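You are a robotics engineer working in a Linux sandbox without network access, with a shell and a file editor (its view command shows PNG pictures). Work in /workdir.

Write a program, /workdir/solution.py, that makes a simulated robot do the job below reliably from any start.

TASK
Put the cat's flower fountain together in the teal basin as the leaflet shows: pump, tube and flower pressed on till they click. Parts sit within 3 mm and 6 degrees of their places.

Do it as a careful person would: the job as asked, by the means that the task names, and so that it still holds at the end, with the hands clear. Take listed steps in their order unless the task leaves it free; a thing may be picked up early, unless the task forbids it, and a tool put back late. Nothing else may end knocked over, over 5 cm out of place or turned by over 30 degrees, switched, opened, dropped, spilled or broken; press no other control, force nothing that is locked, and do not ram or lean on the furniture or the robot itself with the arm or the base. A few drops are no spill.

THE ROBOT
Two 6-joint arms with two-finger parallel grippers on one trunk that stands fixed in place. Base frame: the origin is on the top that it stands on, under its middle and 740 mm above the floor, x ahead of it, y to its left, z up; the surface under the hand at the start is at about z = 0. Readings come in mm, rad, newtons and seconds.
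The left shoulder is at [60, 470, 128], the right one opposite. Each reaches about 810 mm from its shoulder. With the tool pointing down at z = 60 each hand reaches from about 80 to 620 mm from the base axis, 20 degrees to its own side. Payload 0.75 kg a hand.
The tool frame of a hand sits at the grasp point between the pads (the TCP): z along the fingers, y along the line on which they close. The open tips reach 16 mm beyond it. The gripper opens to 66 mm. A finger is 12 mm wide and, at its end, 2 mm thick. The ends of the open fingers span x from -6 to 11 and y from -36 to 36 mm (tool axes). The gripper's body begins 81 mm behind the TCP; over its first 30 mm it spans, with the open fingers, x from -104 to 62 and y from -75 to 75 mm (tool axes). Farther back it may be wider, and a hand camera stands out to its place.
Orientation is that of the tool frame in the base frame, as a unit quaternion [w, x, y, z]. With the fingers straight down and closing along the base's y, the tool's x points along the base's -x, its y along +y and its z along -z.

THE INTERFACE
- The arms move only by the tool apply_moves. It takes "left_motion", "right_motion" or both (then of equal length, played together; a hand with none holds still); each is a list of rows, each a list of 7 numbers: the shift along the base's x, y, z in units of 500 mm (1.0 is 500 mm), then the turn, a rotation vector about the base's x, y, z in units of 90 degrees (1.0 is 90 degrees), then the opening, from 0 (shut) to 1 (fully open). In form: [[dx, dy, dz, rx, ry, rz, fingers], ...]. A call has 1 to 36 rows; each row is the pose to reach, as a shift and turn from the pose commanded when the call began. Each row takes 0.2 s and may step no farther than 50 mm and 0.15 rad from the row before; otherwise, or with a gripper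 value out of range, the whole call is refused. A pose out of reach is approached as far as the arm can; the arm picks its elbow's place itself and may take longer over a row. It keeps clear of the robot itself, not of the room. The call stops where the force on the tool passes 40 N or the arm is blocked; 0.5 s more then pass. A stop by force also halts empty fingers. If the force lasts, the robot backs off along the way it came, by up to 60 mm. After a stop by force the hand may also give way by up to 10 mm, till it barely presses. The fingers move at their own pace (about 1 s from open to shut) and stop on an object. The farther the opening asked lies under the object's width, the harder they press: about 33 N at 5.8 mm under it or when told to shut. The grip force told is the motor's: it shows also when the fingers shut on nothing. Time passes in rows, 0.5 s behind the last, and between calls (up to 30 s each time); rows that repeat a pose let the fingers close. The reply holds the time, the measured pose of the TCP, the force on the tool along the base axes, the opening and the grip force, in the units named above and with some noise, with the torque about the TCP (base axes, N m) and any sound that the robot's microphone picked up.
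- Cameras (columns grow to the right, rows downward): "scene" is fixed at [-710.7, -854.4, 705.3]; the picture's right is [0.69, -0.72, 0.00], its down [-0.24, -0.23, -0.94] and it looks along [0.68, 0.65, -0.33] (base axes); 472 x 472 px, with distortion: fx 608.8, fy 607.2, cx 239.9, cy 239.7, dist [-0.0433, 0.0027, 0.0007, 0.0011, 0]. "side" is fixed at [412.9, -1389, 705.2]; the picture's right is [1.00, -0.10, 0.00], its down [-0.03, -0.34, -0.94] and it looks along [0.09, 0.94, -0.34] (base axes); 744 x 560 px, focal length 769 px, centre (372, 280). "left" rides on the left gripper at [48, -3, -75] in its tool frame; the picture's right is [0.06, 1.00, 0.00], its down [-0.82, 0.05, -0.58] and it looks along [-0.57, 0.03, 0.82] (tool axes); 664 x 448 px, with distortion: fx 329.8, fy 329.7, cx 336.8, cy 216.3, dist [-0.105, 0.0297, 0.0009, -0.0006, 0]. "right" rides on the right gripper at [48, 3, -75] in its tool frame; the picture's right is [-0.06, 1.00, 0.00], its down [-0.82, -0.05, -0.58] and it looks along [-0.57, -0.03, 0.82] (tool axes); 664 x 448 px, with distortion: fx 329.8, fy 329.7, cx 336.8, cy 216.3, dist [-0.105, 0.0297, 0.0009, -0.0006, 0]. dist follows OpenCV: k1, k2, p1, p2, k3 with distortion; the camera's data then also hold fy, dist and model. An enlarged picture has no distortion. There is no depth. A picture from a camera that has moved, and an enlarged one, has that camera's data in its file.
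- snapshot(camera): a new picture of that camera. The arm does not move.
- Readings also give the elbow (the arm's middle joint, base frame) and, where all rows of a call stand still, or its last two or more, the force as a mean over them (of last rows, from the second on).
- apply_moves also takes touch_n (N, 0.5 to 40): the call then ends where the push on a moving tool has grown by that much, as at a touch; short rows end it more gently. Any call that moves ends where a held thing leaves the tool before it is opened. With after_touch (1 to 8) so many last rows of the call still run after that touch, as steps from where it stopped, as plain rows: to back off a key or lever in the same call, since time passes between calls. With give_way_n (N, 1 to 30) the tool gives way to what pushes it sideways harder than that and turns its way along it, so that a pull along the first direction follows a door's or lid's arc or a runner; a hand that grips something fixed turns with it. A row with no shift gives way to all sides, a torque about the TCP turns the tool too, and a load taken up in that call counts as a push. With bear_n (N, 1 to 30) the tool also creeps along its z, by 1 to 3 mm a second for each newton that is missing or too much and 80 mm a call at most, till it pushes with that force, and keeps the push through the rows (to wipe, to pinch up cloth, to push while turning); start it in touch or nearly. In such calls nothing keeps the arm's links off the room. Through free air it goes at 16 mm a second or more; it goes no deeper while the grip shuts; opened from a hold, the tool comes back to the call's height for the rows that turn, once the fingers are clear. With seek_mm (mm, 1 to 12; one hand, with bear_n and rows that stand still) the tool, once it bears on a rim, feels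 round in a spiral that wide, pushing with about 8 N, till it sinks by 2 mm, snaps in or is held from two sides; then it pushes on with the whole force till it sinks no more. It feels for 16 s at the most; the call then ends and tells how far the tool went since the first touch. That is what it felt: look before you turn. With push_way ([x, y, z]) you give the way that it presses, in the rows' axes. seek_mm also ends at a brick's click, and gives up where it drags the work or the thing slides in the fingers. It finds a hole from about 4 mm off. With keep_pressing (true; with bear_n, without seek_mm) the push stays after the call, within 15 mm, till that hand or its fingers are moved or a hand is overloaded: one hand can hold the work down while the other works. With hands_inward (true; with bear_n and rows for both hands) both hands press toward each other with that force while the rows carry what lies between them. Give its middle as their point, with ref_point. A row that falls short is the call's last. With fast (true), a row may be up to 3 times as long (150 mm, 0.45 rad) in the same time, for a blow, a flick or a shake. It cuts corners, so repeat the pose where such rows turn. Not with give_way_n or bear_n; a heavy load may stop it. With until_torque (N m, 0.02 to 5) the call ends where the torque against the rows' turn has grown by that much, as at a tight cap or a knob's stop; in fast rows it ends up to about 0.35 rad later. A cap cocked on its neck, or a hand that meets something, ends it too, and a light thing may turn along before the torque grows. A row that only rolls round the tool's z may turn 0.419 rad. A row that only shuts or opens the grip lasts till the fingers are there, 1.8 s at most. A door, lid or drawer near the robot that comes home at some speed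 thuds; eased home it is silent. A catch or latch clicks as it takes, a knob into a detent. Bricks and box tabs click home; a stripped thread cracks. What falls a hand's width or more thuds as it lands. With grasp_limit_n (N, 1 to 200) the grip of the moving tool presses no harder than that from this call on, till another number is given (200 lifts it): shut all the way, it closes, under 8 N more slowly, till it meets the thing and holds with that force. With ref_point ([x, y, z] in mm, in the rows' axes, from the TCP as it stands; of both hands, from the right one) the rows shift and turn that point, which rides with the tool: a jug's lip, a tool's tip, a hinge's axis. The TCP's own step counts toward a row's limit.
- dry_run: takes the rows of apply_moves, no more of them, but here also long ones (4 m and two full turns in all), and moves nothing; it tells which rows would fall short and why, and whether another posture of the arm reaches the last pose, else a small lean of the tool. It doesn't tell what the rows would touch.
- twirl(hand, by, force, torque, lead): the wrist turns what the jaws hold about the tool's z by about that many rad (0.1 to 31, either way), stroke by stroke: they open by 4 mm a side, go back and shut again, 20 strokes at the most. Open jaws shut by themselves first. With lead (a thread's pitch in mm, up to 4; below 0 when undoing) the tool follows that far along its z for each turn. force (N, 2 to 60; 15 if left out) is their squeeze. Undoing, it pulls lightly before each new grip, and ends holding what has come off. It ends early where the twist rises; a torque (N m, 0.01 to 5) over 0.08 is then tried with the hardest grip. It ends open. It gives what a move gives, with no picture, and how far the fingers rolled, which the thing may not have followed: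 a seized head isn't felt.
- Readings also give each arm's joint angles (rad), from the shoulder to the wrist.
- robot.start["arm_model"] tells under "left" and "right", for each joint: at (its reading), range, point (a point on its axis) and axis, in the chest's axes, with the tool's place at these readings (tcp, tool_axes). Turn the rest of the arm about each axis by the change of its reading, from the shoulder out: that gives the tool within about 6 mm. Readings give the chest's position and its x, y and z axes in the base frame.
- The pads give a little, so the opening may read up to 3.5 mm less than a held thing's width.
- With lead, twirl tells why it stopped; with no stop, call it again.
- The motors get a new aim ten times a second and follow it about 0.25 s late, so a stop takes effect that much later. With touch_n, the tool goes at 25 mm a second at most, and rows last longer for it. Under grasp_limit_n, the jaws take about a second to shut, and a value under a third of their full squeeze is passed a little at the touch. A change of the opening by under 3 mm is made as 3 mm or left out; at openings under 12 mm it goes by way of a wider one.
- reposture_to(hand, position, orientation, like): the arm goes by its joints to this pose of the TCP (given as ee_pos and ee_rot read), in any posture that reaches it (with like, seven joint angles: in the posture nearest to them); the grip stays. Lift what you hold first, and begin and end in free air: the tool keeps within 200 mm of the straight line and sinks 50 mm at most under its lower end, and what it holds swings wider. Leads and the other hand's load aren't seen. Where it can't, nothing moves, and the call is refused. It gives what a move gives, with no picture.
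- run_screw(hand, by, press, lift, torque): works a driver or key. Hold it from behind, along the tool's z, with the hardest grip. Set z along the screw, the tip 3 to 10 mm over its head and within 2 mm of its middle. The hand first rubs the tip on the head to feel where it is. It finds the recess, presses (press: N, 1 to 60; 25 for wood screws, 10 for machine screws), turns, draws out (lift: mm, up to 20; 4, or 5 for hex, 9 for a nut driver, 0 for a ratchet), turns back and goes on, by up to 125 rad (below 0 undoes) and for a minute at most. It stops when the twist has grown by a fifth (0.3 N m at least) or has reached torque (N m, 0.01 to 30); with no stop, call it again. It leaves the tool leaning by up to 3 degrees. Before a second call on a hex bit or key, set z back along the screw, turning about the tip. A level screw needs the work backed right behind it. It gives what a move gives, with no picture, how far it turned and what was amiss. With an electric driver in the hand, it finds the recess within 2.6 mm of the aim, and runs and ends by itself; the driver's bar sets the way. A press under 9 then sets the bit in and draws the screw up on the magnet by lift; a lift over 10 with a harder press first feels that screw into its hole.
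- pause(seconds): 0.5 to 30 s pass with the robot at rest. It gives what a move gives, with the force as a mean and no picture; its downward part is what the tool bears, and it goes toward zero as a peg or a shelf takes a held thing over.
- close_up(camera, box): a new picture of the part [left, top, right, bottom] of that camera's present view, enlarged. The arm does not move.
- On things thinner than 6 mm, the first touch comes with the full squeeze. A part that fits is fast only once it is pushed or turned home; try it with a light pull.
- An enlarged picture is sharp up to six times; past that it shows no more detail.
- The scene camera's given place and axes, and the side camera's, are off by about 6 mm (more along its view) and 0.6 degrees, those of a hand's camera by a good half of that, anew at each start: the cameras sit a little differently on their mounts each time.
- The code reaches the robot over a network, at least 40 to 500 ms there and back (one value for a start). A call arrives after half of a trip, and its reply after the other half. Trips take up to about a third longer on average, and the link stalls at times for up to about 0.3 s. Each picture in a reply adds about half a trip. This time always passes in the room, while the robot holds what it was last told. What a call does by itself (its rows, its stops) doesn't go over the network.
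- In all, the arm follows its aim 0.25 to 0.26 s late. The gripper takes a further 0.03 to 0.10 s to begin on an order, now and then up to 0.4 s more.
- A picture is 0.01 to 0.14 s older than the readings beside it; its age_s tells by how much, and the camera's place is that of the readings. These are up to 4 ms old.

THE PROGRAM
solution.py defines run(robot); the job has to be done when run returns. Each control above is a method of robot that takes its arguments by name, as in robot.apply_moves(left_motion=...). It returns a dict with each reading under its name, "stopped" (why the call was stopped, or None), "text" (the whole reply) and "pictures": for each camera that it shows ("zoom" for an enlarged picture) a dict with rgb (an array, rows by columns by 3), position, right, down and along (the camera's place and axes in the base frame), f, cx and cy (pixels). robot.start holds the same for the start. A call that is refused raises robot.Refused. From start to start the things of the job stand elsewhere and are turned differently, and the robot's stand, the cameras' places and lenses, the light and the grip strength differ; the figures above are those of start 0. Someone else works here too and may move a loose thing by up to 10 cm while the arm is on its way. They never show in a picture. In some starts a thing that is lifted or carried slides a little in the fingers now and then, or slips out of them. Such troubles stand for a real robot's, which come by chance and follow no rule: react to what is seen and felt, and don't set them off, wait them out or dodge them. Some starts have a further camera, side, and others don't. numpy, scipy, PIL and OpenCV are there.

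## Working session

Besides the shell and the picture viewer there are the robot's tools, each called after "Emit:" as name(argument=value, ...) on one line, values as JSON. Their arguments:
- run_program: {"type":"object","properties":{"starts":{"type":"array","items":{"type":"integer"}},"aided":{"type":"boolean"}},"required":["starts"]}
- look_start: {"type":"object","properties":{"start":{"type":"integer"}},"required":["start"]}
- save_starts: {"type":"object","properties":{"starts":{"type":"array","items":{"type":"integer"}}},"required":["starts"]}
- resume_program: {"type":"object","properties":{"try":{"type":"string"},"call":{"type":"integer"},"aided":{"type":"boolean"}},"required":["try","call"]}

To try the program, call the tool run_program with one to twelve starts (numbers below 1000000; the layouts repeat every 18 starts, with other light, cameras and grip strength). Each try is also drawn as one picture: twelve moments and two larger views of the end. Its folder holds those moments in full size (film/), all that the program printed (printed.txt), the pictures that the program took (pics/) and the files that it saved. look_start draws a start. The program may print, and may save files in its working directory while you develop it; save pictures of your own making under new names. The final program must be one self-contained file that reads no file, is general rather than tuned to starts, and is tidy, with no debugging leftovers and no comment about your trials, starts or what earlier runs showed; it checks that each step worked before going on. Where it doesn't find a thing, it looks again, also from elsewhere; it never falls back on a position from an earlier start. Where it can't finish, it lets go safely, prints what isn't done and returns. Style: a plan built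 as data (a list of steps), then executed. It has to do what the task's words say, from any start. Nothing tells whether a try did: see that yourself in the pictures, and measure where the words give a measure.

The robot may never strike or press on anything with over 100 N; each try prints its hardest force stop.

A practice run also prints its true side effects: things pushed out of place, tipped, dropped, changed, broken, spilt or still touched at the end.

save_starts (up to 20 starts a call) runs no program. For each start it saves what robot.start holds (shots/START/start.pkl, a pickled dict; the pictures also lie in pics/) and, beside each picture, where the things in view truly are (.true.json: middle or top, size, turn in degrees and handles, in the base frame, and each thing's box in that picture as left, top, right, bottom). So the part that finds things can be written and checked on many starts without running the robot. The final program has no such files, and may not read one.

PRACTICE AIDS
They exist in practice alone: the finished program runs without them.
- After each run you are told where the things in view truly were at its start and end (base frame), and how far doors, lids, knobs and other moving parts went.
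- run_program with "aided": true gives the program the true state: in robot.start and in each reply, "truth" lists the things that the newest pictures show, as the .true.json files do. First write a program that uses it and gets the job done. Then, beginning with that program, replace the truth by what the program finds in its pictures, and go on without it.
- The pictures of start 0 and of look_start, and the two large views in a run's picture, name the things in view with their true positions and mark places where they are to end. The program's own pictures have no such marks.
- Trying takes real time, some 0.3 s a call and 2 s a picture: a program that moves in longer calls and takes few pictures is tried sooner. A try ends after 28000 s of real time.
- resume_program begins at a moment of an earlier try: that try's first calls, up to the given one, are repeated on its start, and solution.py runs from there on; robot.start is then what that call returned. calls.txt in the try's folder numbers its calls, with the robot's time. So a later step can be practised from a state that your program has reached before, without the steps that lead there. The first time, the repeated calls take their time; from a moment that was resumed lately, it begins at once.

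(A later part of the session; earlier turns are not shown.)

```bash
cd /workdir; cat dev/p5_job.py
```

```text
# ---------------------------------------------------------------- the plan

# kind: the part; onto: what it is seated on; seat: where its foot ends on that; entry: how far above
# its seat it begins to engage; hold: at what height and width the pads take it; squeeze: how far under
# that width they are sent; push: for a part that has to click, at what height and opening the
# fingertips can press on it; watched: it hides its seat from its own hand, so the other hand looks.
Step = namedtuple("Step", "kind onto seat entry hold squeeze push watched")
PLAN = [
    Step("pump", "basin", (0, 0, 8), 7, (18, 38), 38, (30, 22), False),
    Step("collar", "basin", (0, 0, 15), 23, (13, 56), 2, None, False),
    Step("tube", "basin", (0, 0, 38), 14, (56, 17), 17, (67, 0), False),
    Step("dish", "basin", (0, 0, 46), 60, (13.5, 28), 28, None, True),
    Step("pod", "dish", (RING, 0, 3.3), 4, (9.5, 40), 5, None, False),
    Step("pod", "dish", (-RING, 0, 3.3), 4, (9.5, 40), 5, None, False),
    Step("disc", "basin", (0, 0, 65), 41, (17, 30), 30, None, True),
    Step("flower", "basin", (0, 0, 95), 11, (25, 22), 22, (32, 0), False),
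]

# Places to look from: degrees inward about the shoulder, and mm from it.
LOOKOUTS = [(52, 430), (52, 330), (52, 240), (20, 400), (75, 330), (20, 250), (75, 190), (35, 160)]
PAD = np.array([2.1, 0, 11])   # the middle between the pads, in tool axes
CRUISE = 170.0                 # the height at which an empty hand clears everything

Sighting = namedtuple("Sighting", "trust kind pose")


class Trouble(Exception):
    """Something did not go as it should."""


def check(stopped):
    if stopped:
        raise Trouble(stopped)


def upright(pose):
    return Pose(pose.p, swing(pose.axis, Z) @ pose.R)


def overlap(a, b):
    return np.linalg.norm((a.pose.p - b.pose.p)[:2]) < 0.8 * (SHAPES[a.kind].radius + SHAPES[b.kind].radius)


def half_turn(a):
    """The angle of a line, which is the same after half a turn."""
    return (a + np.pi / 2) % np.pi - np.pi / 2


def hand_points(width):
    """Points on the outside of the fingers, the camera and the gripper's body, in tool axes."""
    points = [(x, side * (width / 2 + y), 16 - s) for s in range(0, 80, 6) for side in (-1, 1)
              for x in (-3 - 0.36 * s, 2, 8 + 0.2 * s) for y in (0.1 * s, 2 + 0.45 * s)]
    points += [(x, y, z) for x, z in ((30, -88), (48, -75), (68, -61)) for y in (-25, -12, 0, 12, 25)]
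    points += [(x, y, -81) for x in range(-104, 63, 15) for y in range(-75, 76, 15)]
    return np.array(points, float)


def clearance(points, things):
    """The least gap between the points and the upright things, given as (shape, pose)."""
    gaps = [np.maximum(np.linalg.norm((points - pose.p)[:, :2], axis=1) - shape.radius,
                       points[:, 2] - pose.p[2] - shape.height).min() for shape, pose in things]
    return min(gaps, default=np.inf)


class Job:
    def __init__(self, robot):
        readings = dict(robot.start)
        self.arms = [Arm(robot, side, readings) for side in ("left", "right")]
        self.built = [("basin", ORIGIN)]                  # the parts in place, in the basin's axes
        self.basin = {}                                   # where each arm sees the basin
        self.sightings = {arm: [] for arm in self.arms}   # and the loose parts
        self.loose = [step.kind for step in PLAN]
        self.carrying = None                              # the arm, the step and where the hand took the part

    def other(self, arm):
        return self.arms[arm is self.arms[0]]

    def standing(self, arm):
        """What is built so far, as (shape, pose) for that arm."""
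        return [(SHAPES[kind], self.basin[arm] * pose) for kind, pose in self.built]

    # ------------------------------------------------------------ getting about

    @staticmethod
    def travel(arm, goal, height=CRUISE):
        """Go to the goal, and sideways no lower than the height."""
        if np.linalg.norm((goal.p - arm.tool.p)[:2]) > 10:
            if arm.tool.p[2] < height - 5:
                check(arm.shift(Z * (height + 15 - arm.tool.p[2]), stride=15))
            check(arm.move(goal.shifted(Z * max(height - goal.p[2], 0))))
        check(arm.move(goal))

    @staticmethod
    def post(arm, inward, reach, height):
        yaw = -np.sign(arm.shoulder[1]) * np.radians(inward)
        return Pose(arm.shoulder * (1, 1, 0) + turn(Z * yaw) @ (reach, 0, height), facing(yaw))

    def park(self, arm):
        goal = self.post(arm, 20, 280, 230)
        if np.linalg.norm(arm.tool.p - goal.p) > 40:
            self.travel(arm, goal)

    def watch(self, arm):
        """Bring the arm's camera to look at the basin from the side."""
        arm.opening = WIDEST
        plane = arm.plane(self.basin[arm].p)
        self.travel(arm, Pose(self.basin[arm].p + plane @ (-210, 0, 160), facing(heading(plane[:, 0]), 26)))

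    # ------------------------------------------------------------ finding

    def fit_stack(self, arm, view, slack):
        """Find what is built so far near where it was last seen, and level the arm by it."""
        stack = Stack(self.built)
        loose = np.array([slack, slack, min(slack, 6), 1.5, 1.5, 2 if "dish" in dict(self.built) else 0.1])
        fit = locate(view, stack, self.basin[arm], loose)
        fit = refine(view, stack, fit.pose, loose * (2, 2, 2, 2, 2, 1), spread=0.8)
        dbg("stack", view, [(stack, fit.pose)], fit, self.basin[arm])  #D
        if fit.score < 0.42 or fit.seen < 200:
            return False
        self.basin[arm] = arm.level(view, fit.pose)
        return True

    def spot_basin(self, arm, view):
        """Search the whole picture for the basin, by the widest part on top."""
        kind, seat = [(kind, pose) for kind, pose in self.built if SHAPES[kind].radius > 50][-1]
        sure, fit = max(spot(view, kind, 5 + seat.p[2], lambda feet: True, tilt=4), key=lambda one: one[0], default=(0, 0))
        if sure > 0.38:
            fit = refine(view, SHAPES[kind], fit.pose, np.array([20, 20, 20, 6, 6, 1]))
            self.basin[arm] = arm.level(view, fit.pose) * seat.inv()
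            if not self.fit_stack(arm, view, 3):
                del self.basin[arm]

    def survey(self, arm, lookout):
        """Look for the basin and the loose parts from one lookout."""
        self.park(self.other(arm))
        arm.opening = WIDEST
        self.travel(arm, self.post(arm, *lookout, 280))
        view = arm.look()
        if arm not in self.basin or not self.fit_stack(arm, view, 10):
            self.spot_basin(arm, view)
        if arm not in self.basin:
            return
        basin = self.basin[arm].p

        def allowed(feet):
            reach = np.linalg.norm((feet - arm.shoulder)[:, :2], axis=1)
            return (np.linalg.norm(feet - basin, axis=1) > 85) & (reach < 540)

        found = [Sighting(sure, kind, fit.pose) for kind in sorted(set(self.loose))
                 for sure, fit in spot(view, kind, basin[2], allowed) if sure > 0.45]
        while found:
            first = max(found, key=lambda one: one.trust)
            rivals = {one.kind: one for one in sorted(found, key=lambda one: one.trust) if overlap(one, first)}
            found = [one for one in found if not overlap(one, first)]
            if any(old.trust > 0.8 and overlap(old, first) for old in self.sightings[arm]):
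                continue
            close = arm.zoom(view, (SHAPES[first.kind], first.pose))
            for _, kind, pose in rivals.values():
                fit = locate(close, SHAPES[kind], pose, np.array([2, 2, 3, 1, 1, 2]))
                dbg("spot " + kind, close, [(SHAPES[kind], fit.pose)], fit, pose, "trust %.2f at %s" % (trust(view, kind, fit), fit.pose.p.round()))  #D
                self.note(arm, Sighting(trust(view, kind, fit), kind, upright(fit.pose)))

    def note(self, arm, new):
        """Keep a sighting unless a surer one stands in its place."""
        if new.trust > max([0.6] + [old.trust for old in self.sightings[arm] if overlap(old, new)]):
            self.sightings[arm] = [old for old in self.sightings[arm] if not overlap(old, new)] + [new]

    def find(self, kind, first):
        """The arm that is to take a part of that kind, and its sighting of the part."""
        arms = [first, self.other(first)]
        tour = [(arm, lookout) for group in (LOOKOUTS[:3], LOOKOUTS[3:]) for arm in arms for lookout in group]
        while True:
            known = [(arm, one) for arm in arms for one in self.sightings[arm] if one.kind == kind]
            if known:
                return min(known, key=lambda pair: np.linalg.norm(pair[1].pose.p - pair[0].shoulder))
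            if not tour:
                raise Trouble(f"the {kind} was not found")
            self.survey(*tour.pop(0))

    # ------------------------------------------------------------ taking a part

    def seat(self, step):
        """The step's seat in the basin's axes."""
        return dict(self.built)[step.onto] * Pose(np.array(step.seat, float), np.eye(3))

    def placing_axes(self, arm, step):
        """The yaw and the lean of the hand as it seats the part."""
        seat = self.basin[arm] * self.seat(step)
        yaw, leans = heading(seat.p - arm.shoulder), (12, 16, 20, 24)
        if any(step.seat[:2]):   # beside the tube, which the fingers have to straddle
            off = half_turn(yaw - heading(seat.p - self.basin[arm].p))
            yaw, leans = yaw + np.clip(off, -0.38, 0.38) - off, (12, 16)
        highest = seat.p + Z * (step.entry + step.hold[0] + 45)
        return yaw, next((lean for lean in leans if arm.stretch(Pose(highest, facing(yaw, lean))) < 550), leans[-1])

    def pick(self, arm, step, sighting):
        """Close the fingers on the part. Returns its pose in the tool's axes."""
        shape, part = SHAPES[step.kind], sighting.pose
        yaw, lean = self.placing_axes(arm, step)
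        self.sightings[arm] = [one for one in self.sightings[arm] if one is not sighting]
        things = [(SHAPES[one.kind], one.pose) for one in self.sightings[arm]] + self.standing(arm)

        def grasp(yaw):
            axes = facing(yaw, lean)
            return Pose(part.p + Z * step.hold[0] - axes @ PAD, axes)

        def sight(slack):
            view = arm.look()
            big = shape.radius > 50
            fit = locate(view, shape, part, np.array([slack, slack, min(slack, 6), *[1.5 if big else 0.7] * 2, 3]))
            dbg("see " + step.kind, view, [(shape, fit.pose)], fit, part)  #D
            if fit.score < 0.55 or fit.seen < 80:
                raise Trouble(f"the {step.kind} is no longer where it was")
            return arm.level(view, fit.pose) if big else upright(fit.pose)

        ways = [(yaw + np.radians(a * side), min(step.hold[1] + room, WIDEST))
                for room in (26, 14) for a in range(0, 91, 15) for side in (1, -1)]
        yaw, arm.opening = max(ways, key=lambda way: min(clearance(grasp(way[0]).at(hand_points(way[1])), things), 8))
        say("pick", step.kind, "yaw %.0f of %.0f lean %d clear %.0f" % (np.degrees(yaw), np.degrees(ways[0][0]), lean, clearance(grasp(yaw).at(hand_points(arm.opening)), things)))  #D
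        self.park(self.other(arm))
        self.travel(arm, grasp(yaw).shifted(turn(Z * yaw) @ (-20, 0, 75)))
        part = sight(12)
        for _ in range(5):
            arm.settle(grasp(yaw).shifted(Z * 25), within=1.5, tries=2)
            part = sight(4)
            miss = arm.tool.p - grasp(yaw).p
            say("above", miss @ turn(Z * yaw))  #D
            if np.linalg.norm(miss[:2]) > 2.2:
                continue
            check(arm.shift(-Z * miss[2], stride=6, touch_n=10))
            part = sight(2)
            miss = (arm.tool.p - grasp(yaw).p) @ turn(Z * yaw)
            say("down", miss)  #D
            if (np.abs(miss) < (2.5, 3.0, 2.0)).all():
                break
        else:
            raise Trouble(f"the hand could not be lined up with the {step.kind}")
        held = arm.tool.inv() * (part if shape.repeat else Pose(part.p, turn(Z * yaw)))
        arm.grip(step.hold[1] - step.squeeze)
        say("gripped", arm.width, arm.reading("finger_force"))  #D
        if not -4 < arm.width - step.hold[1] < 2:
            raise Trouble(f"the {step.kind} was not gripped")
        self.carrying = arm, step, arm.tool
        return held.shifted(-Y * held.at(Z * step.hold[0])[1])

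    # ------------------------------------------------------------ seating a part

    def measure(self, eye, shape, guess, slack, zoom=False):
        """Fit a part near the guess and the basin beside it, in one picture. Returns the part's pose."""
        view = eye.look()
        if zoom:
            view = eye.zoom(view, (shape, guess), (SHAPES["basin"], self.basin[eye]))
        view.blockers = self.standing(eye)
        near = refine(view, shape, guess, np.array([0.6, 0.6, 0.6, 0.7, 0.7, 1]), spread=0.7)
        wide = locate(view, shape, guess, np.array([*np.clip([slack, slack, slack], 2.5, (12, 12, 6)), 3, 3, 3]))
        fit = wide if wide.score > near.score + 0.04 or wide.seen > 500 else near
        dbg("part", view, [(shape, fit.pose)], fit, guess, "near %.2f wide %.2f" % (near.score, wide.score))  #D
        if fit.score < 0.45:
            raise Trouble("the part is not seen where it should be")
        view.blockers = [(shape, fit.pose)]
        part = view.tool.inv() * fit.pose
        if not self.fit_stack(eye, view, slack):
            raise Trouble("the basin is no longer where it was")
        return view.tool * part

    def gauge(self, arm, step, held, slack):
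        """Look at the held part and its seat. Returns the part's pose in the tool and the tool's goal."""
        shape = SHAPES[step.kind]
        if step.kind == "collar":
            shape = Squashed(shape, min(arm.width / step.hold[1], 1))
        if step.watched:
            eye = self.other(arm)
            guess = self.basin[eye] * self.basin[arm].inv() * arm.tool * held
            part = self.measure(eye, shape, guess, slack, zoom=True)
            held = Pose(held.at(Z * step.hold[0]), arm.tool.R.T @ part.R) * Pose(-Z * step.hold[0], np.eye(3))
            self.basin[arm] = self.basin[eye].shifted((arm.tool * held).p - part.p)
        else:
            part = self.measure(arm, shape, arm.tool * held, slack)
            held = arm.tool.inv() * part
        axes = upright(arm.tool * held).R @ held.R.T
        return held, Pose((self.basin[arm] * self.seat(step)).p - axes @ held.p, axes)

    def carry(self, arm, step, held):
        """Lift the part and take it over its seat."""
        yaw, lean = self.placing_axes(arm, step)
        axes = swing(facing(yaw, lean) @ held.axis, Z) @ facing(yaw, lean)
        if step.kind == "dish":   # its rings go where the hands can get at them
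            off = half_turn(heading(axes @ held.R[:, 0]) - np.pi / 2)
            axes = turn(Z * (np.clip(off, -0.25, 0.25) - off)) @ axes
        top = max([SHAPES[one.kind].height for one in self.sightings[arm]] + [Stack(self.built).height])
        over = (self.basin[arm] * self.seat(step)).p + Z * (top + 20 - self.seat(step).p[2])
        self.travel(arm, Pose(over - axes @ held.p, axes), (over - axes @ held.p)[2])

    def insert(self, arm, step, held):
        """Line the part up over its seat and lower it. Returns its pose in the tool and the tool's goal."""
        def lower(height):
            check(arm.shift(Z * (goal.p[2] + height - arm.aim.p[2]), stride=4))
            report(arm, goal, "lower %d" % height)  #D
            return arm.tool.p[2] - goal.p[2]

        held, goal = self.gauge(arm, step, held, 10)
        arm.settle(goal.shifted(Z * (step.entry + 15)), tries=1)
        held, goal = self.gauge(arm, step, held, 3)
        for attempt in range(12):
            arm.settle(goal.shifted(Z * (step.entry + 5)), within=0.6, tries=3)
            held, goal = self.gauge(arm, step, held, 2)
            miss = arm.tool.p - goal.p
            say("over", (miss - Z * step.entry) @ arm.plane(goal.p), "tilt %.1f" % np.degrees(angle((arm.tool * held).axis, Z)), rel_truth(step.kind))  #D
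            if np.linalg.norm(miss[:2]) > 0.7 + 0.15 * attempt or angle((arm.tool * held).axis, Z) > 0.03:
                continue
            arm.clicked = False
            height = lower(max(step.entry - 9, -3))
            if height < step.entry - 1.5:
                if step.entry > 9:
                    height = lower(0 if step.push else -3)
                if height < (6 if step.push else 3):
                    return held, goal
            say("STUCK", height)  #D
            check(arm.shift(Z * (step.entry + 20 - height), stride=6))
            held, goal = self.gauge(arm, step, held, 3)
        raise Trouble(f"the {step.kind} would not go in")

    def release(self, arm, step):
        arm.grip(min(step.hold[1] + 14, WIDEST))
        self.carrying = None
        check(arm.shift(Z * 60, stride=10))

    def push_home(self, arm, step):
        """Press on the part's top with the fingertips."""
        height, opening = step.push
        axes = facing(*self.placing_axes(arm, step))
        arm.grip(opening)
        for _ in range(4):
            seat = self.basin[arm] * self.seat(step)
            goal = Pose(self.measure(arm, SHAPES[step.kind], seat, 3).at(Z * height) - axes @ (TIP + X), axes)
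            if np.linalg.norm(arm.tool.p - goal.p - 6 * Z) < 2 and np.linalg.norm((arm.tool.p - goal.p)[:2]) < 1:
                break
            arm.settle(goal.shifted(6 * Z), within=0.6)
        check(arm.shift(Z * (goal.p[2] - 2 - arm.aim.p[2]), stride=3))
        report(arm, goal, "on top")  #D
        arm.press(32)
        check(arm.shift(Z * 60, stride=10))

    def confirm(self, arm, step, guess):
        """See that the part sits in its place. Returns its pose in the basin's axes."""
        eye = self.other(arm) if step.watched else arm
        seat = self.seat(step)
        guess = self.basin[eye] * Pose(seat.p, guess.R)
        part = self.measure(eye, SHAPES[step.kind], guess, 2, zoom=step.watched)
        part = self.basin[eye].inv() * part
        say("CONFIRM", step.kind, part.p - seat.p, "tilt %.1f" % np.degrees(angle(part.axis, Z)), rel_truth(step.kind))  #D
        if np.linalg.norm(part.p - seat.p) > 2.8 or np.degrees(angle(part.axis, Z)) > 5:
            raise Trouble(f"the {step.kind} does not sit in its place")
        return Pose(seat.p, upright(part).R)

    def do(self, step, arm):
        arm, sighting = self.find(step.kind, arm)
        held = self.pick(arm, step, sighting)
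        if step.watched:
            self.watch(self.other(arm))
        self.carry(arm, step, held)
        held, goal = self.insert(arm, step, held)
        if step.push and not arm.clicked:
            arm.press(28)
        part = upright(self.basin[arm].inv() * arm.tool * held)
        self.release(arm, step)
        if step.push and not arm.clicked:
            self.push_home(arm, step)
        if step.push and not arm.clicked:
            raise Trouble(f"the {step.kind} did not click")
        self.built.append((step.kind, self.confirm(arm, step, part)))
        self.loose.remove(step.kind)

    def recover(self):
        """Put back what is held, lift the hands and forget where the loose parts were."""
        if self.carrying:
            arm, step, taken = self.carrying
            if abs(arm.width - step.hold[1]) < 4:
                self.travel(arm, taken.shifted(Z * 15), CRUISE + 20)
                arm.settle(taken.shifted(Z * 8), within=2, tries=2)
                arm.shift(-Z * 10, stride=3, touch_n=6)
            self.release(arm, step)
        for arm in self.arms:
            if arm.tool.p[2] < CRUISE - 20:
                arm.grip(max(arm.opening, min(arm.width + 12, WIDEST)))
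                arm.shift(Z * (CRUISE + 15 - arm.tool.p[2]), stride=15)
            self.sightings[arm] = []


def run(robot):
    robot = watch(robot)  #D
    try:  #D
        assemble(robot)  #D
    finally:  #D
        robot.save()  #D
def assemble(robot):  #D
    job = Job(robot)
    for arm in job.arms:
        score = arm.calibrate(robot.start["pictures"][arm.side])
        say("mount", score, arm.mount.p - arm.listed_mount.p)  #D
    for arm in job.arms:
        for lookout in LOOKOUTS[:3]:
            job.survey(arm, lookout)
    for i, step in enumerate(PLAN):
        arm = next((arm for arm in job.arms for one in job.sightings[arm] if one.kind == step.kind), job.arms[0])
        for _ in range(3):
            try:
                job.do(step, arm)
                break
            except Trouble as trouble:
                print(f"{step.kind}: {trouble}")
                say("TROUBLE", step.kind, trouble, rel_truth(step.kind))  #D
                job.recover()
        else:
            print("Not done:", ", ".join(later.kind for later in PLAN[i:]))
            break
    for arm in job.arms:
        job.park(arm)
```

```bash
cd /workdir; cat dev/debug.py dev/data.py dev/vt.py dev/mont.py; ls runs/015_start0 | head -30; ls runs/015_start0 | wc -l
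```

```text
# ---- dev only
import pickle, time, os
np.set_printoptions(suppress=True, linewidth=200, precision=1, floatmode="fixed")
_G = {"n": 0, "robot": None}


class Logged:
    def __init__(self, robot):
        self.robot, self.start, self.log, self.Refused = robot, robot.start, [], robot.Refused
        self.log.append(("start", {}, robot.start))
        self.truth = robot.start.get("truth")

    def __getattr__(self, name):
        def call(**kw):
            reply = getattr(self.robot, name)(**kw)
            self.log.append((name, kw, reply))
            if reply.get("truth"): self.truth = reply["truth"]
            for k in reply:
                if "sound" in k or "heard" in k: say("SOUND", k, reply[k])
            if reply.get("stopped"): say("STOPPED", reply["stopped"])
            return reply
        return call

    def save(self):
        pickle.dump(self.log, open("log.pkl", "wb"))


def watch(robot):
    _G["robot"] = Logged(robot)
    return _G["robot"]


def say(*a):
    with open("log.txt", "a") as f:
        print("%3d" % (len(_G["robot"].log) - 1), *a, file=f)


def rel_truth(kind):
    T = _G["robot"].truth
    if not T: return ""
    b = [t for t in T if "basin" in t["name"]]
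    return [(np.subtract(t["centre"], b[0]["centre"] if b else 0).tolist(), t["foot_top_z"], t.get("tilt")) for t in T if kind in t["name"] and "leaflet" not in t["name"] and "board" not in t["name"]]


def dbg(tag, view, items, fit, guess, extra=""):
    _G["n"] += 1
    say("  [%d] %s score %.2f seen %.0f moved %s turned %s" % (_G["n"], tag, fit.score, fit.seen, fit.pose.p - guess.p, np.degrees(rotvec(fit.pose.R @ guess.R.T))), extra)
    im = np.ascontiguousarray(view.rgb).copy()
    for shape, pose in items:
        for u, v in view.outline(shape, pose, gap=7)[1]:
            cv2.circle(im, (int(u * 8), int(v * 8)), 6, (255, 0, 0), -1, cv2.LINE_AA, 3)
    cv2.imwrite("d%03d_%s.jpg" % (_G["n"], tag.replace(" ", "_")), im[:, :, ::-1], [cv2.IMWRITE_JPEG_QUALITY, 88])


def report(arm, goal, tag):
    say(tag, (arm.tool.p - goal.p) @ arm.plane(goal.p), "tilt", np.degrees(rotvec(arm.tool.R @ goal.R.T)) @ arm.plane(goal.p), "F", arm.reading("contact_force") @ arm.plane(goal.p), "w", arm.width)
from vt import *
import time
class FakeRobot:
    def __init__(s,start): s.start=start
def load(run):
    log=pickle.load(open(glob.glob(f'/workdir/runs/{run}/log.pkl')[0],'rb'))
    return log
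def views(run,calib=True):
    log=load(run); st=log[0][2]; rd=dict(st); arms={h:Arm(FakeRobot(st),h,rd) for h in('left','right')}
    for h,a in arms.items():
        f=locate(View(st['pictures'][h],a.listed_mount),Fingers(a.width),Pose(np.zeros(3),np.eye(3)),np.array([3,2.5,3.5,.2,.2,.2]))
        a.mount=f.pose.inv()*a.listed_mount; a.mscore=f.score; a.moff=f.pose.p
    for n,kw,r in log[1:]:
        if n in('snapshot','close_up'):
            a=arms.get(kw['camera'])
            if a: yield a,a.view(list(r['pictures'].values())[0]),r
        else: rd.update(r)
import sys,pickle,json,glob
sys.path.insert(0,'/workdir/dev')
import numpy as np
np.set_printoptions(suppress=True,linewidth=200,precision=2)
for f in sorted(glob.glob('/workdir/dev/p[0-9]_*.py')): exec(compile(open(f).read(),f,'exec'))
from mont import mont
def draw(view,items,k=1,crop=None):
    im=cv2.resize(view.rgb,None,fx=k,fy=k,interpolation=cv2.INTER_CUBIC)
    allp=[]
    for n,(shape,pose) in enumerate(items):
        own,px,nr,num=view.outline(shape,pose,gap=6)
        allp.append(px)
        for u,v in px: cv2.circle(im,(int(((u+.5)*k-.5)*8),int(((v+.5)*k-.5)*8)),6,[(255,0,0),(255,0,255),(0,255,0)][n%3],-1,cv2.LINE_AA,3)
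    if crop is not None and len(np.vstack(allp)):
        a=np.vstack(allp); lo=np.maximum(a.min(0)-crop,0)*k; hi=(a.max(0)+crop)*k
        im=im[int(lo[1]):int(hi[1]),int(lo[0]):int(hi[0])]
    return im
def truth(s):
    th={}
    for f in sorted(glob.glob(f'/workdir/shots/{s}/pics/*.true.json')):
        for t in json.load(open(f))['things']: th[(t['name'],tuple(t['centre']))]=t
    return list(th.values())
SHORT={'fountain basin':'basin','foam collar':'collar','filter dish':'dish','charcoal pod':'pod','drinking disc':'disc','fountain pump':'pump','riser tube':'tube','flower spout':'flower'}
def tposes(things):
    return [(SHORT[t['name']],Pose(np.array([t['centre'][0],t['centre'][1],t['foot_top_z'][0]],float),turn(Z*np.radians(t['yaw'])))) for t in things if t['name'] in SHORT]
import sys,glob
from PIL import Image, ImageDraw
import numpy as np
def mont(ims,out,cols=3,w=500,labels=None):
    ims=[Image.fromarray(i) if isinstance(i,np.ndarray) else i for i in ims]
    h=max(int(i.size[1]*w/i.size[0]) for i in ims)
    W=Image.new('RGB',(cols*w,h*((len(ims)+cols-1)//cols)))
    for k,i in enumerate(ims):
        j=i.convert('RGB').resize((w,int(i.size[1]*w/i.size[0])),Image.LANCZOS)
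        if labels: ImageDraw.Draw(j).text((3,3),str(labels[k]),fill=(255,0,255))
        W.paste(j,((k%cols)*w,(k//cols)*h))
    W.save(out)
if __name__=='__main__':
    cols,w=int(sys.argv[1]),int(sys.argv[2]); fs=sys.argv[3:]
    mont([Image.open(f) for f in fs],'/tmp/m.png',cols,w,[f.split('/')[-1] for f in fs])
calls.txt
d001_stack.jpg
d002_spot_disc.jpg
d003_spot_dish.jpg
d004_spot_pod.jpg
d005_spot_collar.jpg
d006_stack.jpg
d007_spot_pod.jpg
d008_spot_pump.jpg
d009_spot_tube.jpg
d010_stack.jpg
d011_stack.jpg
d012_stack.jpg
d013_spot_pump.jpg
d014_spot_pod.jpg
d015_spot_pump.jpg
d016_spot_pod.jpg
d017_spot_disc.jpg
d018_stack.jpg
d019_spot_flower.jpg
d020_see_pump.jpg
d021_see_pump.jpg
d022_see_pump.jpg
d023_see_pump.jpg
d024_see_pump.jpg
d025_stack.jpg
d026_spot_collar.jpg
d027_spot_disc.jpg
d028_spot_dish.jpg
d029_spot_pump.jpg
230
```

```bash
cd /workdir/runs/015_start0; grep -v 'press\|SOUND' log.txt | cut -c1-170 | sed -n 1,110p
```

```text
  0 mount 0.9738470979603593 [ 1.2 -2.2  5.9]
  0 mount 0.9852379616214092 [-1.0 -1.7 -0.5]
  4   [1] stack score 0.60 seen 2452 moved [-0.0 -0.0 -0.0] turned [-0.0 -0.0  0.0] 
  5   [2] spot disc score 0.45 seen 1260 moved [-0.4  0.6  0.2] turned [-1.2 -0.2  1.4] trust 0.45 at [373.0 239.0  20.0]
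  5   [3] spot dish score 0.85 seen 1785 moved [ 0.1  0.0 -0.1] turned [-0.0  0.1 -0.3] trust 0.85 at [372.0 239.0   8.0]
  6   [4] spot pod score 0.68 seen 417 moved [-0.2  0.2  1.9] turned [-2.5  1.2  0.0] trust 0.34 at [269.0 118.0   7.0]
  6   [5] spot collar score 0.87 seen 699 moved [0.2 0.7 1.8] turned [ 0.9 -0.6 -0.0] trust 0.87 at [270.0 120.0   8.0]
  9   [6] stack score 0.65 seen 1244 moved [ 0.5 -0.9 -0.5] turned [0.4 0.4 0.0] 
 10   [7] spot pod score 0.73 seen 526 moved [-0.4 -0.3 -2.3] turned [ 1.5 -0.6 -0.0] trust 0.73 at [187.0  92.0   2.0]
 10   [8] spot pump score 0.93 seen 428 moved [-0.1  0.1 -1.0] turned [ 0.5 -0.2  0.0] trust 0.93 at [189.0 101.0   6.0]
 11   [9] spot tube score 0.89 seen 249 moved [-0.2  0.9  3.9] turned [-0.4  0.3 -0.0] trust 0.89 at [206.0 173.0   8.0]
 14   [10] stack score 0.66 seen 1718 moved [ 0.7 -0.4 -0.3] turned [ 0.2 -0.4 -0.0] 
 19   [11] stack score 0.63 seen 2595 moved [ 0.0 -0.0  0.0] turned [-0.0 -0.0 -0.0] 
 22   [12] stack score 0.64 seen 1915 moved [ 1.1  0.1 -1.5] turned [-0.3  0.4  0.0] 
 23   [13] spot pump score 0.58 seen 409 moved [ 0.3 -0.4  1.5] turned [ 0.4  0.2 -0.0] trust 0.58 at [ 178.0 -138.0    9.0]
 23   [14] spot pod score 0.94 seen 505 moved [ 0.4 -0.4  0.6] turned [-0.8 -0.7 -0.0] trust 0.94 at [ 175.0 -132.0    6.0]
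 24   [15] spot pump score 0.56 seen 390 moved [0.2 0.3 0.5] turned [ 1.1 -0.4  0.0] trust 0.56 at [ 250.0 -163.0   11.0]
 24   [16] spot pod score 0.95 seen 486 moved [-0.1 -0.5 -0.5] turned [-1.5 -0.1 -0.0] trust 0.95 at [ 251.0 -158.0    7.0]
 25   [17] spot disc score 0.87 seen 1419 moved [-0.6  0.3  2.2] turned [ 0.4  0.5 -0.2] trust 0.87 at [ 336.0 -296.0    8.0]
 28   [18] stack score 0.64 seen 2130 moved [ 1.4  0.3 -1.0] turned [-0.1 -0.7  0.0] 
 29   [19] spot flower score 0.92 seen 574 moved [ 0.0 -1.1  2.2] turned [-1.0  0.1  0.1] trust 0.92 at [ 176.0 -222.0    3.0]
 29 pick pump yaw -69 of -69 lean 12 clear 12
 34   [20] see pump score 0.77 seen 428 moved [15.7 -4.1  3.1] turned [-0.3 -0.5 -0.0] 
 37   [21] see pump score 0.76 seen 412 moved [10.0  0.0  0.5] turned [-0.5 -0.4 -0.0] 
 37 above [-4.8 -8.9 25.3]
 39   [22] see pump score 0.76 seen 423 moved [0.2 0.5 0.2] turned [-0.4 -0.4 -0.0] 
 39 above [ 1.0 -1.0 26.1]
 41   [23] see pump score 0.83 seen 417 moved [-0.2 -0.3 -0.2] turned [-0.5 -0.3  0.0] 
 41 down [ 2.1 -0.6  2.4]
 44   [24] see pump score 0.79 seen 428 moved [0.3 0.1 0.1] turned [-0.4 -0.4 -0.0] 
 44 above [-1.3 -1.2 24.6]
 45 STOPPED stopped in row 5 (left hand): the force on the tool changed by as much as was asked; the commanded pose now lies on the row's line, as far along as the tool g
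 45 TROUBLE pump stopped in row 5 (left hand): the force on the tool changed by as much as was asked; the commanded pose now lies on the row's line, as far along as the t
 50   [25] stack score 0.59 seen 2438 moved [-1.1  1.2  0.6] turned [-0.6  0.1  0.0] 
 51   [26] spot collar score 0.87 seen 869 moved [0.1 0.6 1.5] turned [ 0.5 -0.7 -0.0] trust 0.87 at [269.0 122.0   8.0]
 52   [27] spot disc score 0.48 seen 1004 moved [-0.6  0.5  0.4] turned [-1.2 -0.4  0.6] trust 0.37 at [374.0 238.0  20.0]
 52   [28] spot dish score 0.84 seen 1374 moved [ 0.4  0.1 -0.9] turned [0.3 0.1 2.4] trust 0.65 at [373.0 239.0   9.0]
 53   [29] spot pump score 0.92 seen 348 moved [0.1 0.7 1.2] turned [ 0.5 -0.1 -0.0] trust 0.61 at [218.0 102.0   6.0]
 53 pick pump yaw -129 of -69 lean 12 clear 6
 56   [30] see pump score 0.81 seen 406 moved [-0.7 -2.0  1.1] turned [ 0.0 -0.6 -0.0] 
 59   [31] see pump score 0.76 seen 400 moved [-0.6 -0.5  0.9] turned [ 0.4 -0.6 -0.0] 
 59 above [-1.0  0.0 24.0]
 61   [32] see pump score 0.77 seen 413 moved [-0.3  0.2 -0.1] turned [ 0.4 -0.7 -0.0] 
 61 down [0.6 0.3 0.8]
 62 gripped 36.2 33.0
 66   [33] part score 0.84 seen 282 moved [ 0.2 -0.8  1.3] turned [0.2 0.1 0.0] near 0.52 wide 0.84
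 66   [34] stack score 0.71 seen 1534 moved [-2.0 -2.9  3.9] turned [ 0.4 -0.3  0.0] 
 68   [35] part score 0.75 seen 281 moved [-0.4  0.1  0.1] turned [ 0.1 -0.1 -0.0] near 0.75 wide 0.75
 68   [36] stack score 0.76 seen 820 moved [-0.5 -0.4 -0.0] turned [ 0.0  0.0 -0.0] 
 72   [37] part score 0.75 seen 281 moved [0.3 0.5 0.4] turned [-0.0  0.0  0.0] near 0.75 wide 0.75
 72   [38] stack score 0.71 seen 710 moved [0.1 0.4 0.1] turned [0.1 0.1 0.0] 
 72 over [-0.4 -1.0  4.6] tilt 0.6 [([-1.0, 0.0, 11.0], [27.0, 72.0], 1)]
 76   [39] part score 0.75 seen 279 moved [ 0.1 -0.1 -0.2] turned [0.0 0.1 0.0] near 0.75 wide 0.75
 76   [40] stack score 0.72 seen 713 moved [-0.1 -0.1 -0.2] turned [-0.0  0.0  0.0] 
 76 over [-0.2 -0.4  4.7] tilt 0.8 [([0.0, 0.0, 11.0], [27.0, 72.0], 1)]
 77 lower -2 [ 0.9 -0.4  1.3] tilt [0.4 0.3 0.0] F [-0.1  1.3  6.2] w 36.2
 85   [41] part score 0.81 seen 413 moved [ 0.4 -0.3 -0.4] turned [ 0.0 -0.0 -0.0] near 0.81 wide 0.81
 85   [42] stack score 0.72 seen 1388 moved [ 0.5 -0.4 -0.4] turned [-0.0 -0.1 -0.0] 
 85 CONFIRM pump [-0.1  0.0 -0.0] tilt 0.1 [([0.0, 0.0, -1.0], [16.0, 60.0], 0)]
 85 pick collar yaw -69 of -69 lean 12 clear 22
 89   [43] see collar score 0.78 seen 639 moved [-1.5 -3.8  1.1] turned [-0.1 -0.3  0.0] 
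 92   [44] see collar score 0.78 seen 652 moved [-0.1  0.2 -0.0] turned [0.1 0.2 0.0] 
 92 above [-0.3 -0.2 25.7]
 94   [45] see collar score 0.80 seen 706 moved [-0.1 -0.1  0.2] turned [0.3 0.4 0.0] 
 94 down [ 0.3  0.1 -0.7]
 95 STOPPED stopped in row 3 (left hand): the held thing left the tool; the commanded pose is now the measured one
 95 gripped 52.5 1.6
 99   [46] part score 0.85 seen 654 moved [ 0.2 -0.9  1.2] turned [-1.1 -0.9 -1.1] near 0.38 wide 0.85
 99   [47] stack score 0.68 seen 1410 moved [-0.1 -0.1  0.6] turned [-0.1  0.0  0.0] 
101   [48] part score 0.82 seen 651 moved [0.1 0.0 0.4] turned [-0.0 -0.1  0.5] near 0.82 wide 0.82
101   [49] stack score 0.78 seen 1668 moved [-0.1  0.3 -0.0] turned [ 0.1  0.1 -0.0] 
103   [50] part score 0.82 seen 654 moved [-0.0 -0.0 -0.5] turned [-0.1 -0.3 -0.8] near 0.82 wide 0.82
103   [51] stack score 0.77 seen 1229 moved [-0.2 -0.1 -0.2] turned [-0.0 -0.1  0.0] 
103 over [0.1 0.1 4.2] tilt 0.7 [([0.0, 0.0, 22.0], [50.0, 72.0], 0)]
104 lower 14 [ 0.3 -0.3 14.7] tilt [ 0.6 -0.7 -0.1] F [0.4 0.3 1.7] w 53.1
105 lower -3 [ 0.5 -0.4 -2.0] tilt [ 0.6 -0.7 -0.1] F [0.5 1.5 2.8] w 53.1
108   [52] part score 0.81 seen 594 moved [-0.0  0.2  0.0] turned [-0.4 -0.3 -0.0] near 0.81 wide 0.81
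108   [53] stack score 0.75 seen 1540 moved [-0.0  0.1  0.0] turned [ 0.0 -0.0  0.0] 
108 CONFIRM collar [0.0 0.2 0.0] tilt 0.5 [([0.0, 0.0, -5.0], [23.0, 45.0], 0)]
112   [54] stack score 0.68 seen 2643 moved [ 1.6  1.5 -2.1] turned [-0.3  0.2  0.0] 
113   [55] spot disc score 0.46 seen 1096 moved [-0.8  0.5  0.8] turned [-1.4 -0.3  0.7] trust 0.39 at [374.0 237.0  19.0]
113   [56] spot dish score 0.83 seen 1481 moved [ 0.4  0.0 -0.7] turned [0.2 0.1 2.3] trust 0.69 at [373.0 237.0   9.0]
116   [57] stack score 0.69 seen 1152 moved [ 0.6 -1.9 -0.7] turned [ 0.1  0.2 -0.0] 
117   [58] spot disc score 0.44 seen 1683 moved [ 0.5  0.1 -0.7] turned [-0.0  0.1  1.0] trust 0.44 at [373.0 237.0  25.0]
117   [59] spot dish score 0.84 seen 2381 moved [ 0.1  0.0 -0.2] turned [-0.0 -0.2  0.2] trust 0.84 at [374.0 237.0   9.0]
118   [60] spot tube score 0.89 seen 245 moved [-0.2  0.8  3.8] turned [-0.3  0.5 -0.0] trust 0.89 at [206.0 173.0   8.0]
118 pick tube yaw -69 of -69 lean 12 clear 62
121   [61] see tube score 0.63 seen 281 moved [ 0.5 -8.8 -8.8] turned [0.5 0.0 0.0] 
124   [62] see tube score 0.53 seen 274 moved [-1.8  2.9  4.9] turned [1.2 0.5 0.0] 
124 TROUBLE tube the tube is no longer where it was [([-48.0, 199.0, 3.0], [8.0, 76.0], 0)]
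129   [63] stack score 0.68 seen 2649 moved [-0.5  1.7  0.3] turned [-0.2 -0.2  0.0] 
130   [64] spot disc score 0.47 seen 1112 moved [-0.5  0.5  0.2] turned [-1.2 -0.5  0.9] trust 0.41 at [373.0 238.0  22.0]
130   [65] spot dish score 0.83 seen 1536 moved [ 0.5  0.1 -0.8] turned [0.3 0.1 2.2] trust 0.71 at [373.0 238.0   9.0]
133   [66] stack score 0.67 seen 1150 moved [ 0.2 -1.3 -0.2] turned [0.1 0.3 0.0] 
134   [67] spot disc score 0.44 seen 1646 moved [ 0.4  0.0 -0.7] turned [-0.0  0.1  0.1] trust 0.44 at [374.0 237.0  25.0]
134   [68] spot dish score 0.84 seen 2342 moved [ 0.0 -0.1 -0.1] turned [-0.1 -0.1  0.4] trust 0.84 at [374.0 238.0   9.0]
135   [69] spot tube score 0.89 seen 242 moved [-0.1  0.6  2.2] turned [-0.1  0.3  0.0] trust 0.89 at [206.0 174.0   8.0]
135 pick tube yaw -69 of -69 lean 12 clear 62
138   [70] see tube score 0.61 seen 275 moved [ 0.1 -7.8 -6.3] turned [-0.1 -0.1 -0.0] 
140   [71] see tube score 0.56 seen 275 moved [-1.7  1.1  1.8] turned [0.1 0.2 0.0] 
140 above [ 1.7  1.4 23.3]
142   [72] see tube score 0.77 seen 275 moved [-1.4  3.6  6.0] turned [ 0.4 -0.7 -0.0] 
142 down [ 5.8  1.4 -6.8]
144   [73] see tube score 0.68 seen 286 moved [ 0.3  0.3 -0.2] turned [ 0.5 -0.6 -0.0] 
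144 above [ 0.6 -1.0 25.0]
146   [74] see tube score 0.77 seen 292 moved [-0.5 -0.1 -0.0] turned [ 0.6 -0.6 -0.0] 
146 down [ 0.6 -0.6  0.5]
147 gripped 15.7 32.6
151   [75] part score 0.77 seen 208 moved [ 2.2 -4.2  0.9] turned [-3.8 -2.5 -0.0] near 0.54 wide 0.77
151   [76] stack score 0.69 seen 2013 moved [-2.6 -1.3  3.4] turned [-0.0 -0.6 -0.0] 
```

```bash
cd /workdir/runs/015_start0; python3 ../../dev/mont.py 3 660 d020* d022* d023* d024* d061* d062* d070* d071* d072*; cat printed.txt | head -30
```

```text
pump: stopped in row 5 (left hand): the force on the tool changed by as much as was asked; the commanded pose now lies on the row's line, as far along as the tool got
tube: the tube is no longer where it was
pod: the pod would not go in
pod: the pod does not sit in its place
pod: the pod was not found
pod: the pod was not found
Not done: pod, disc, flower
```

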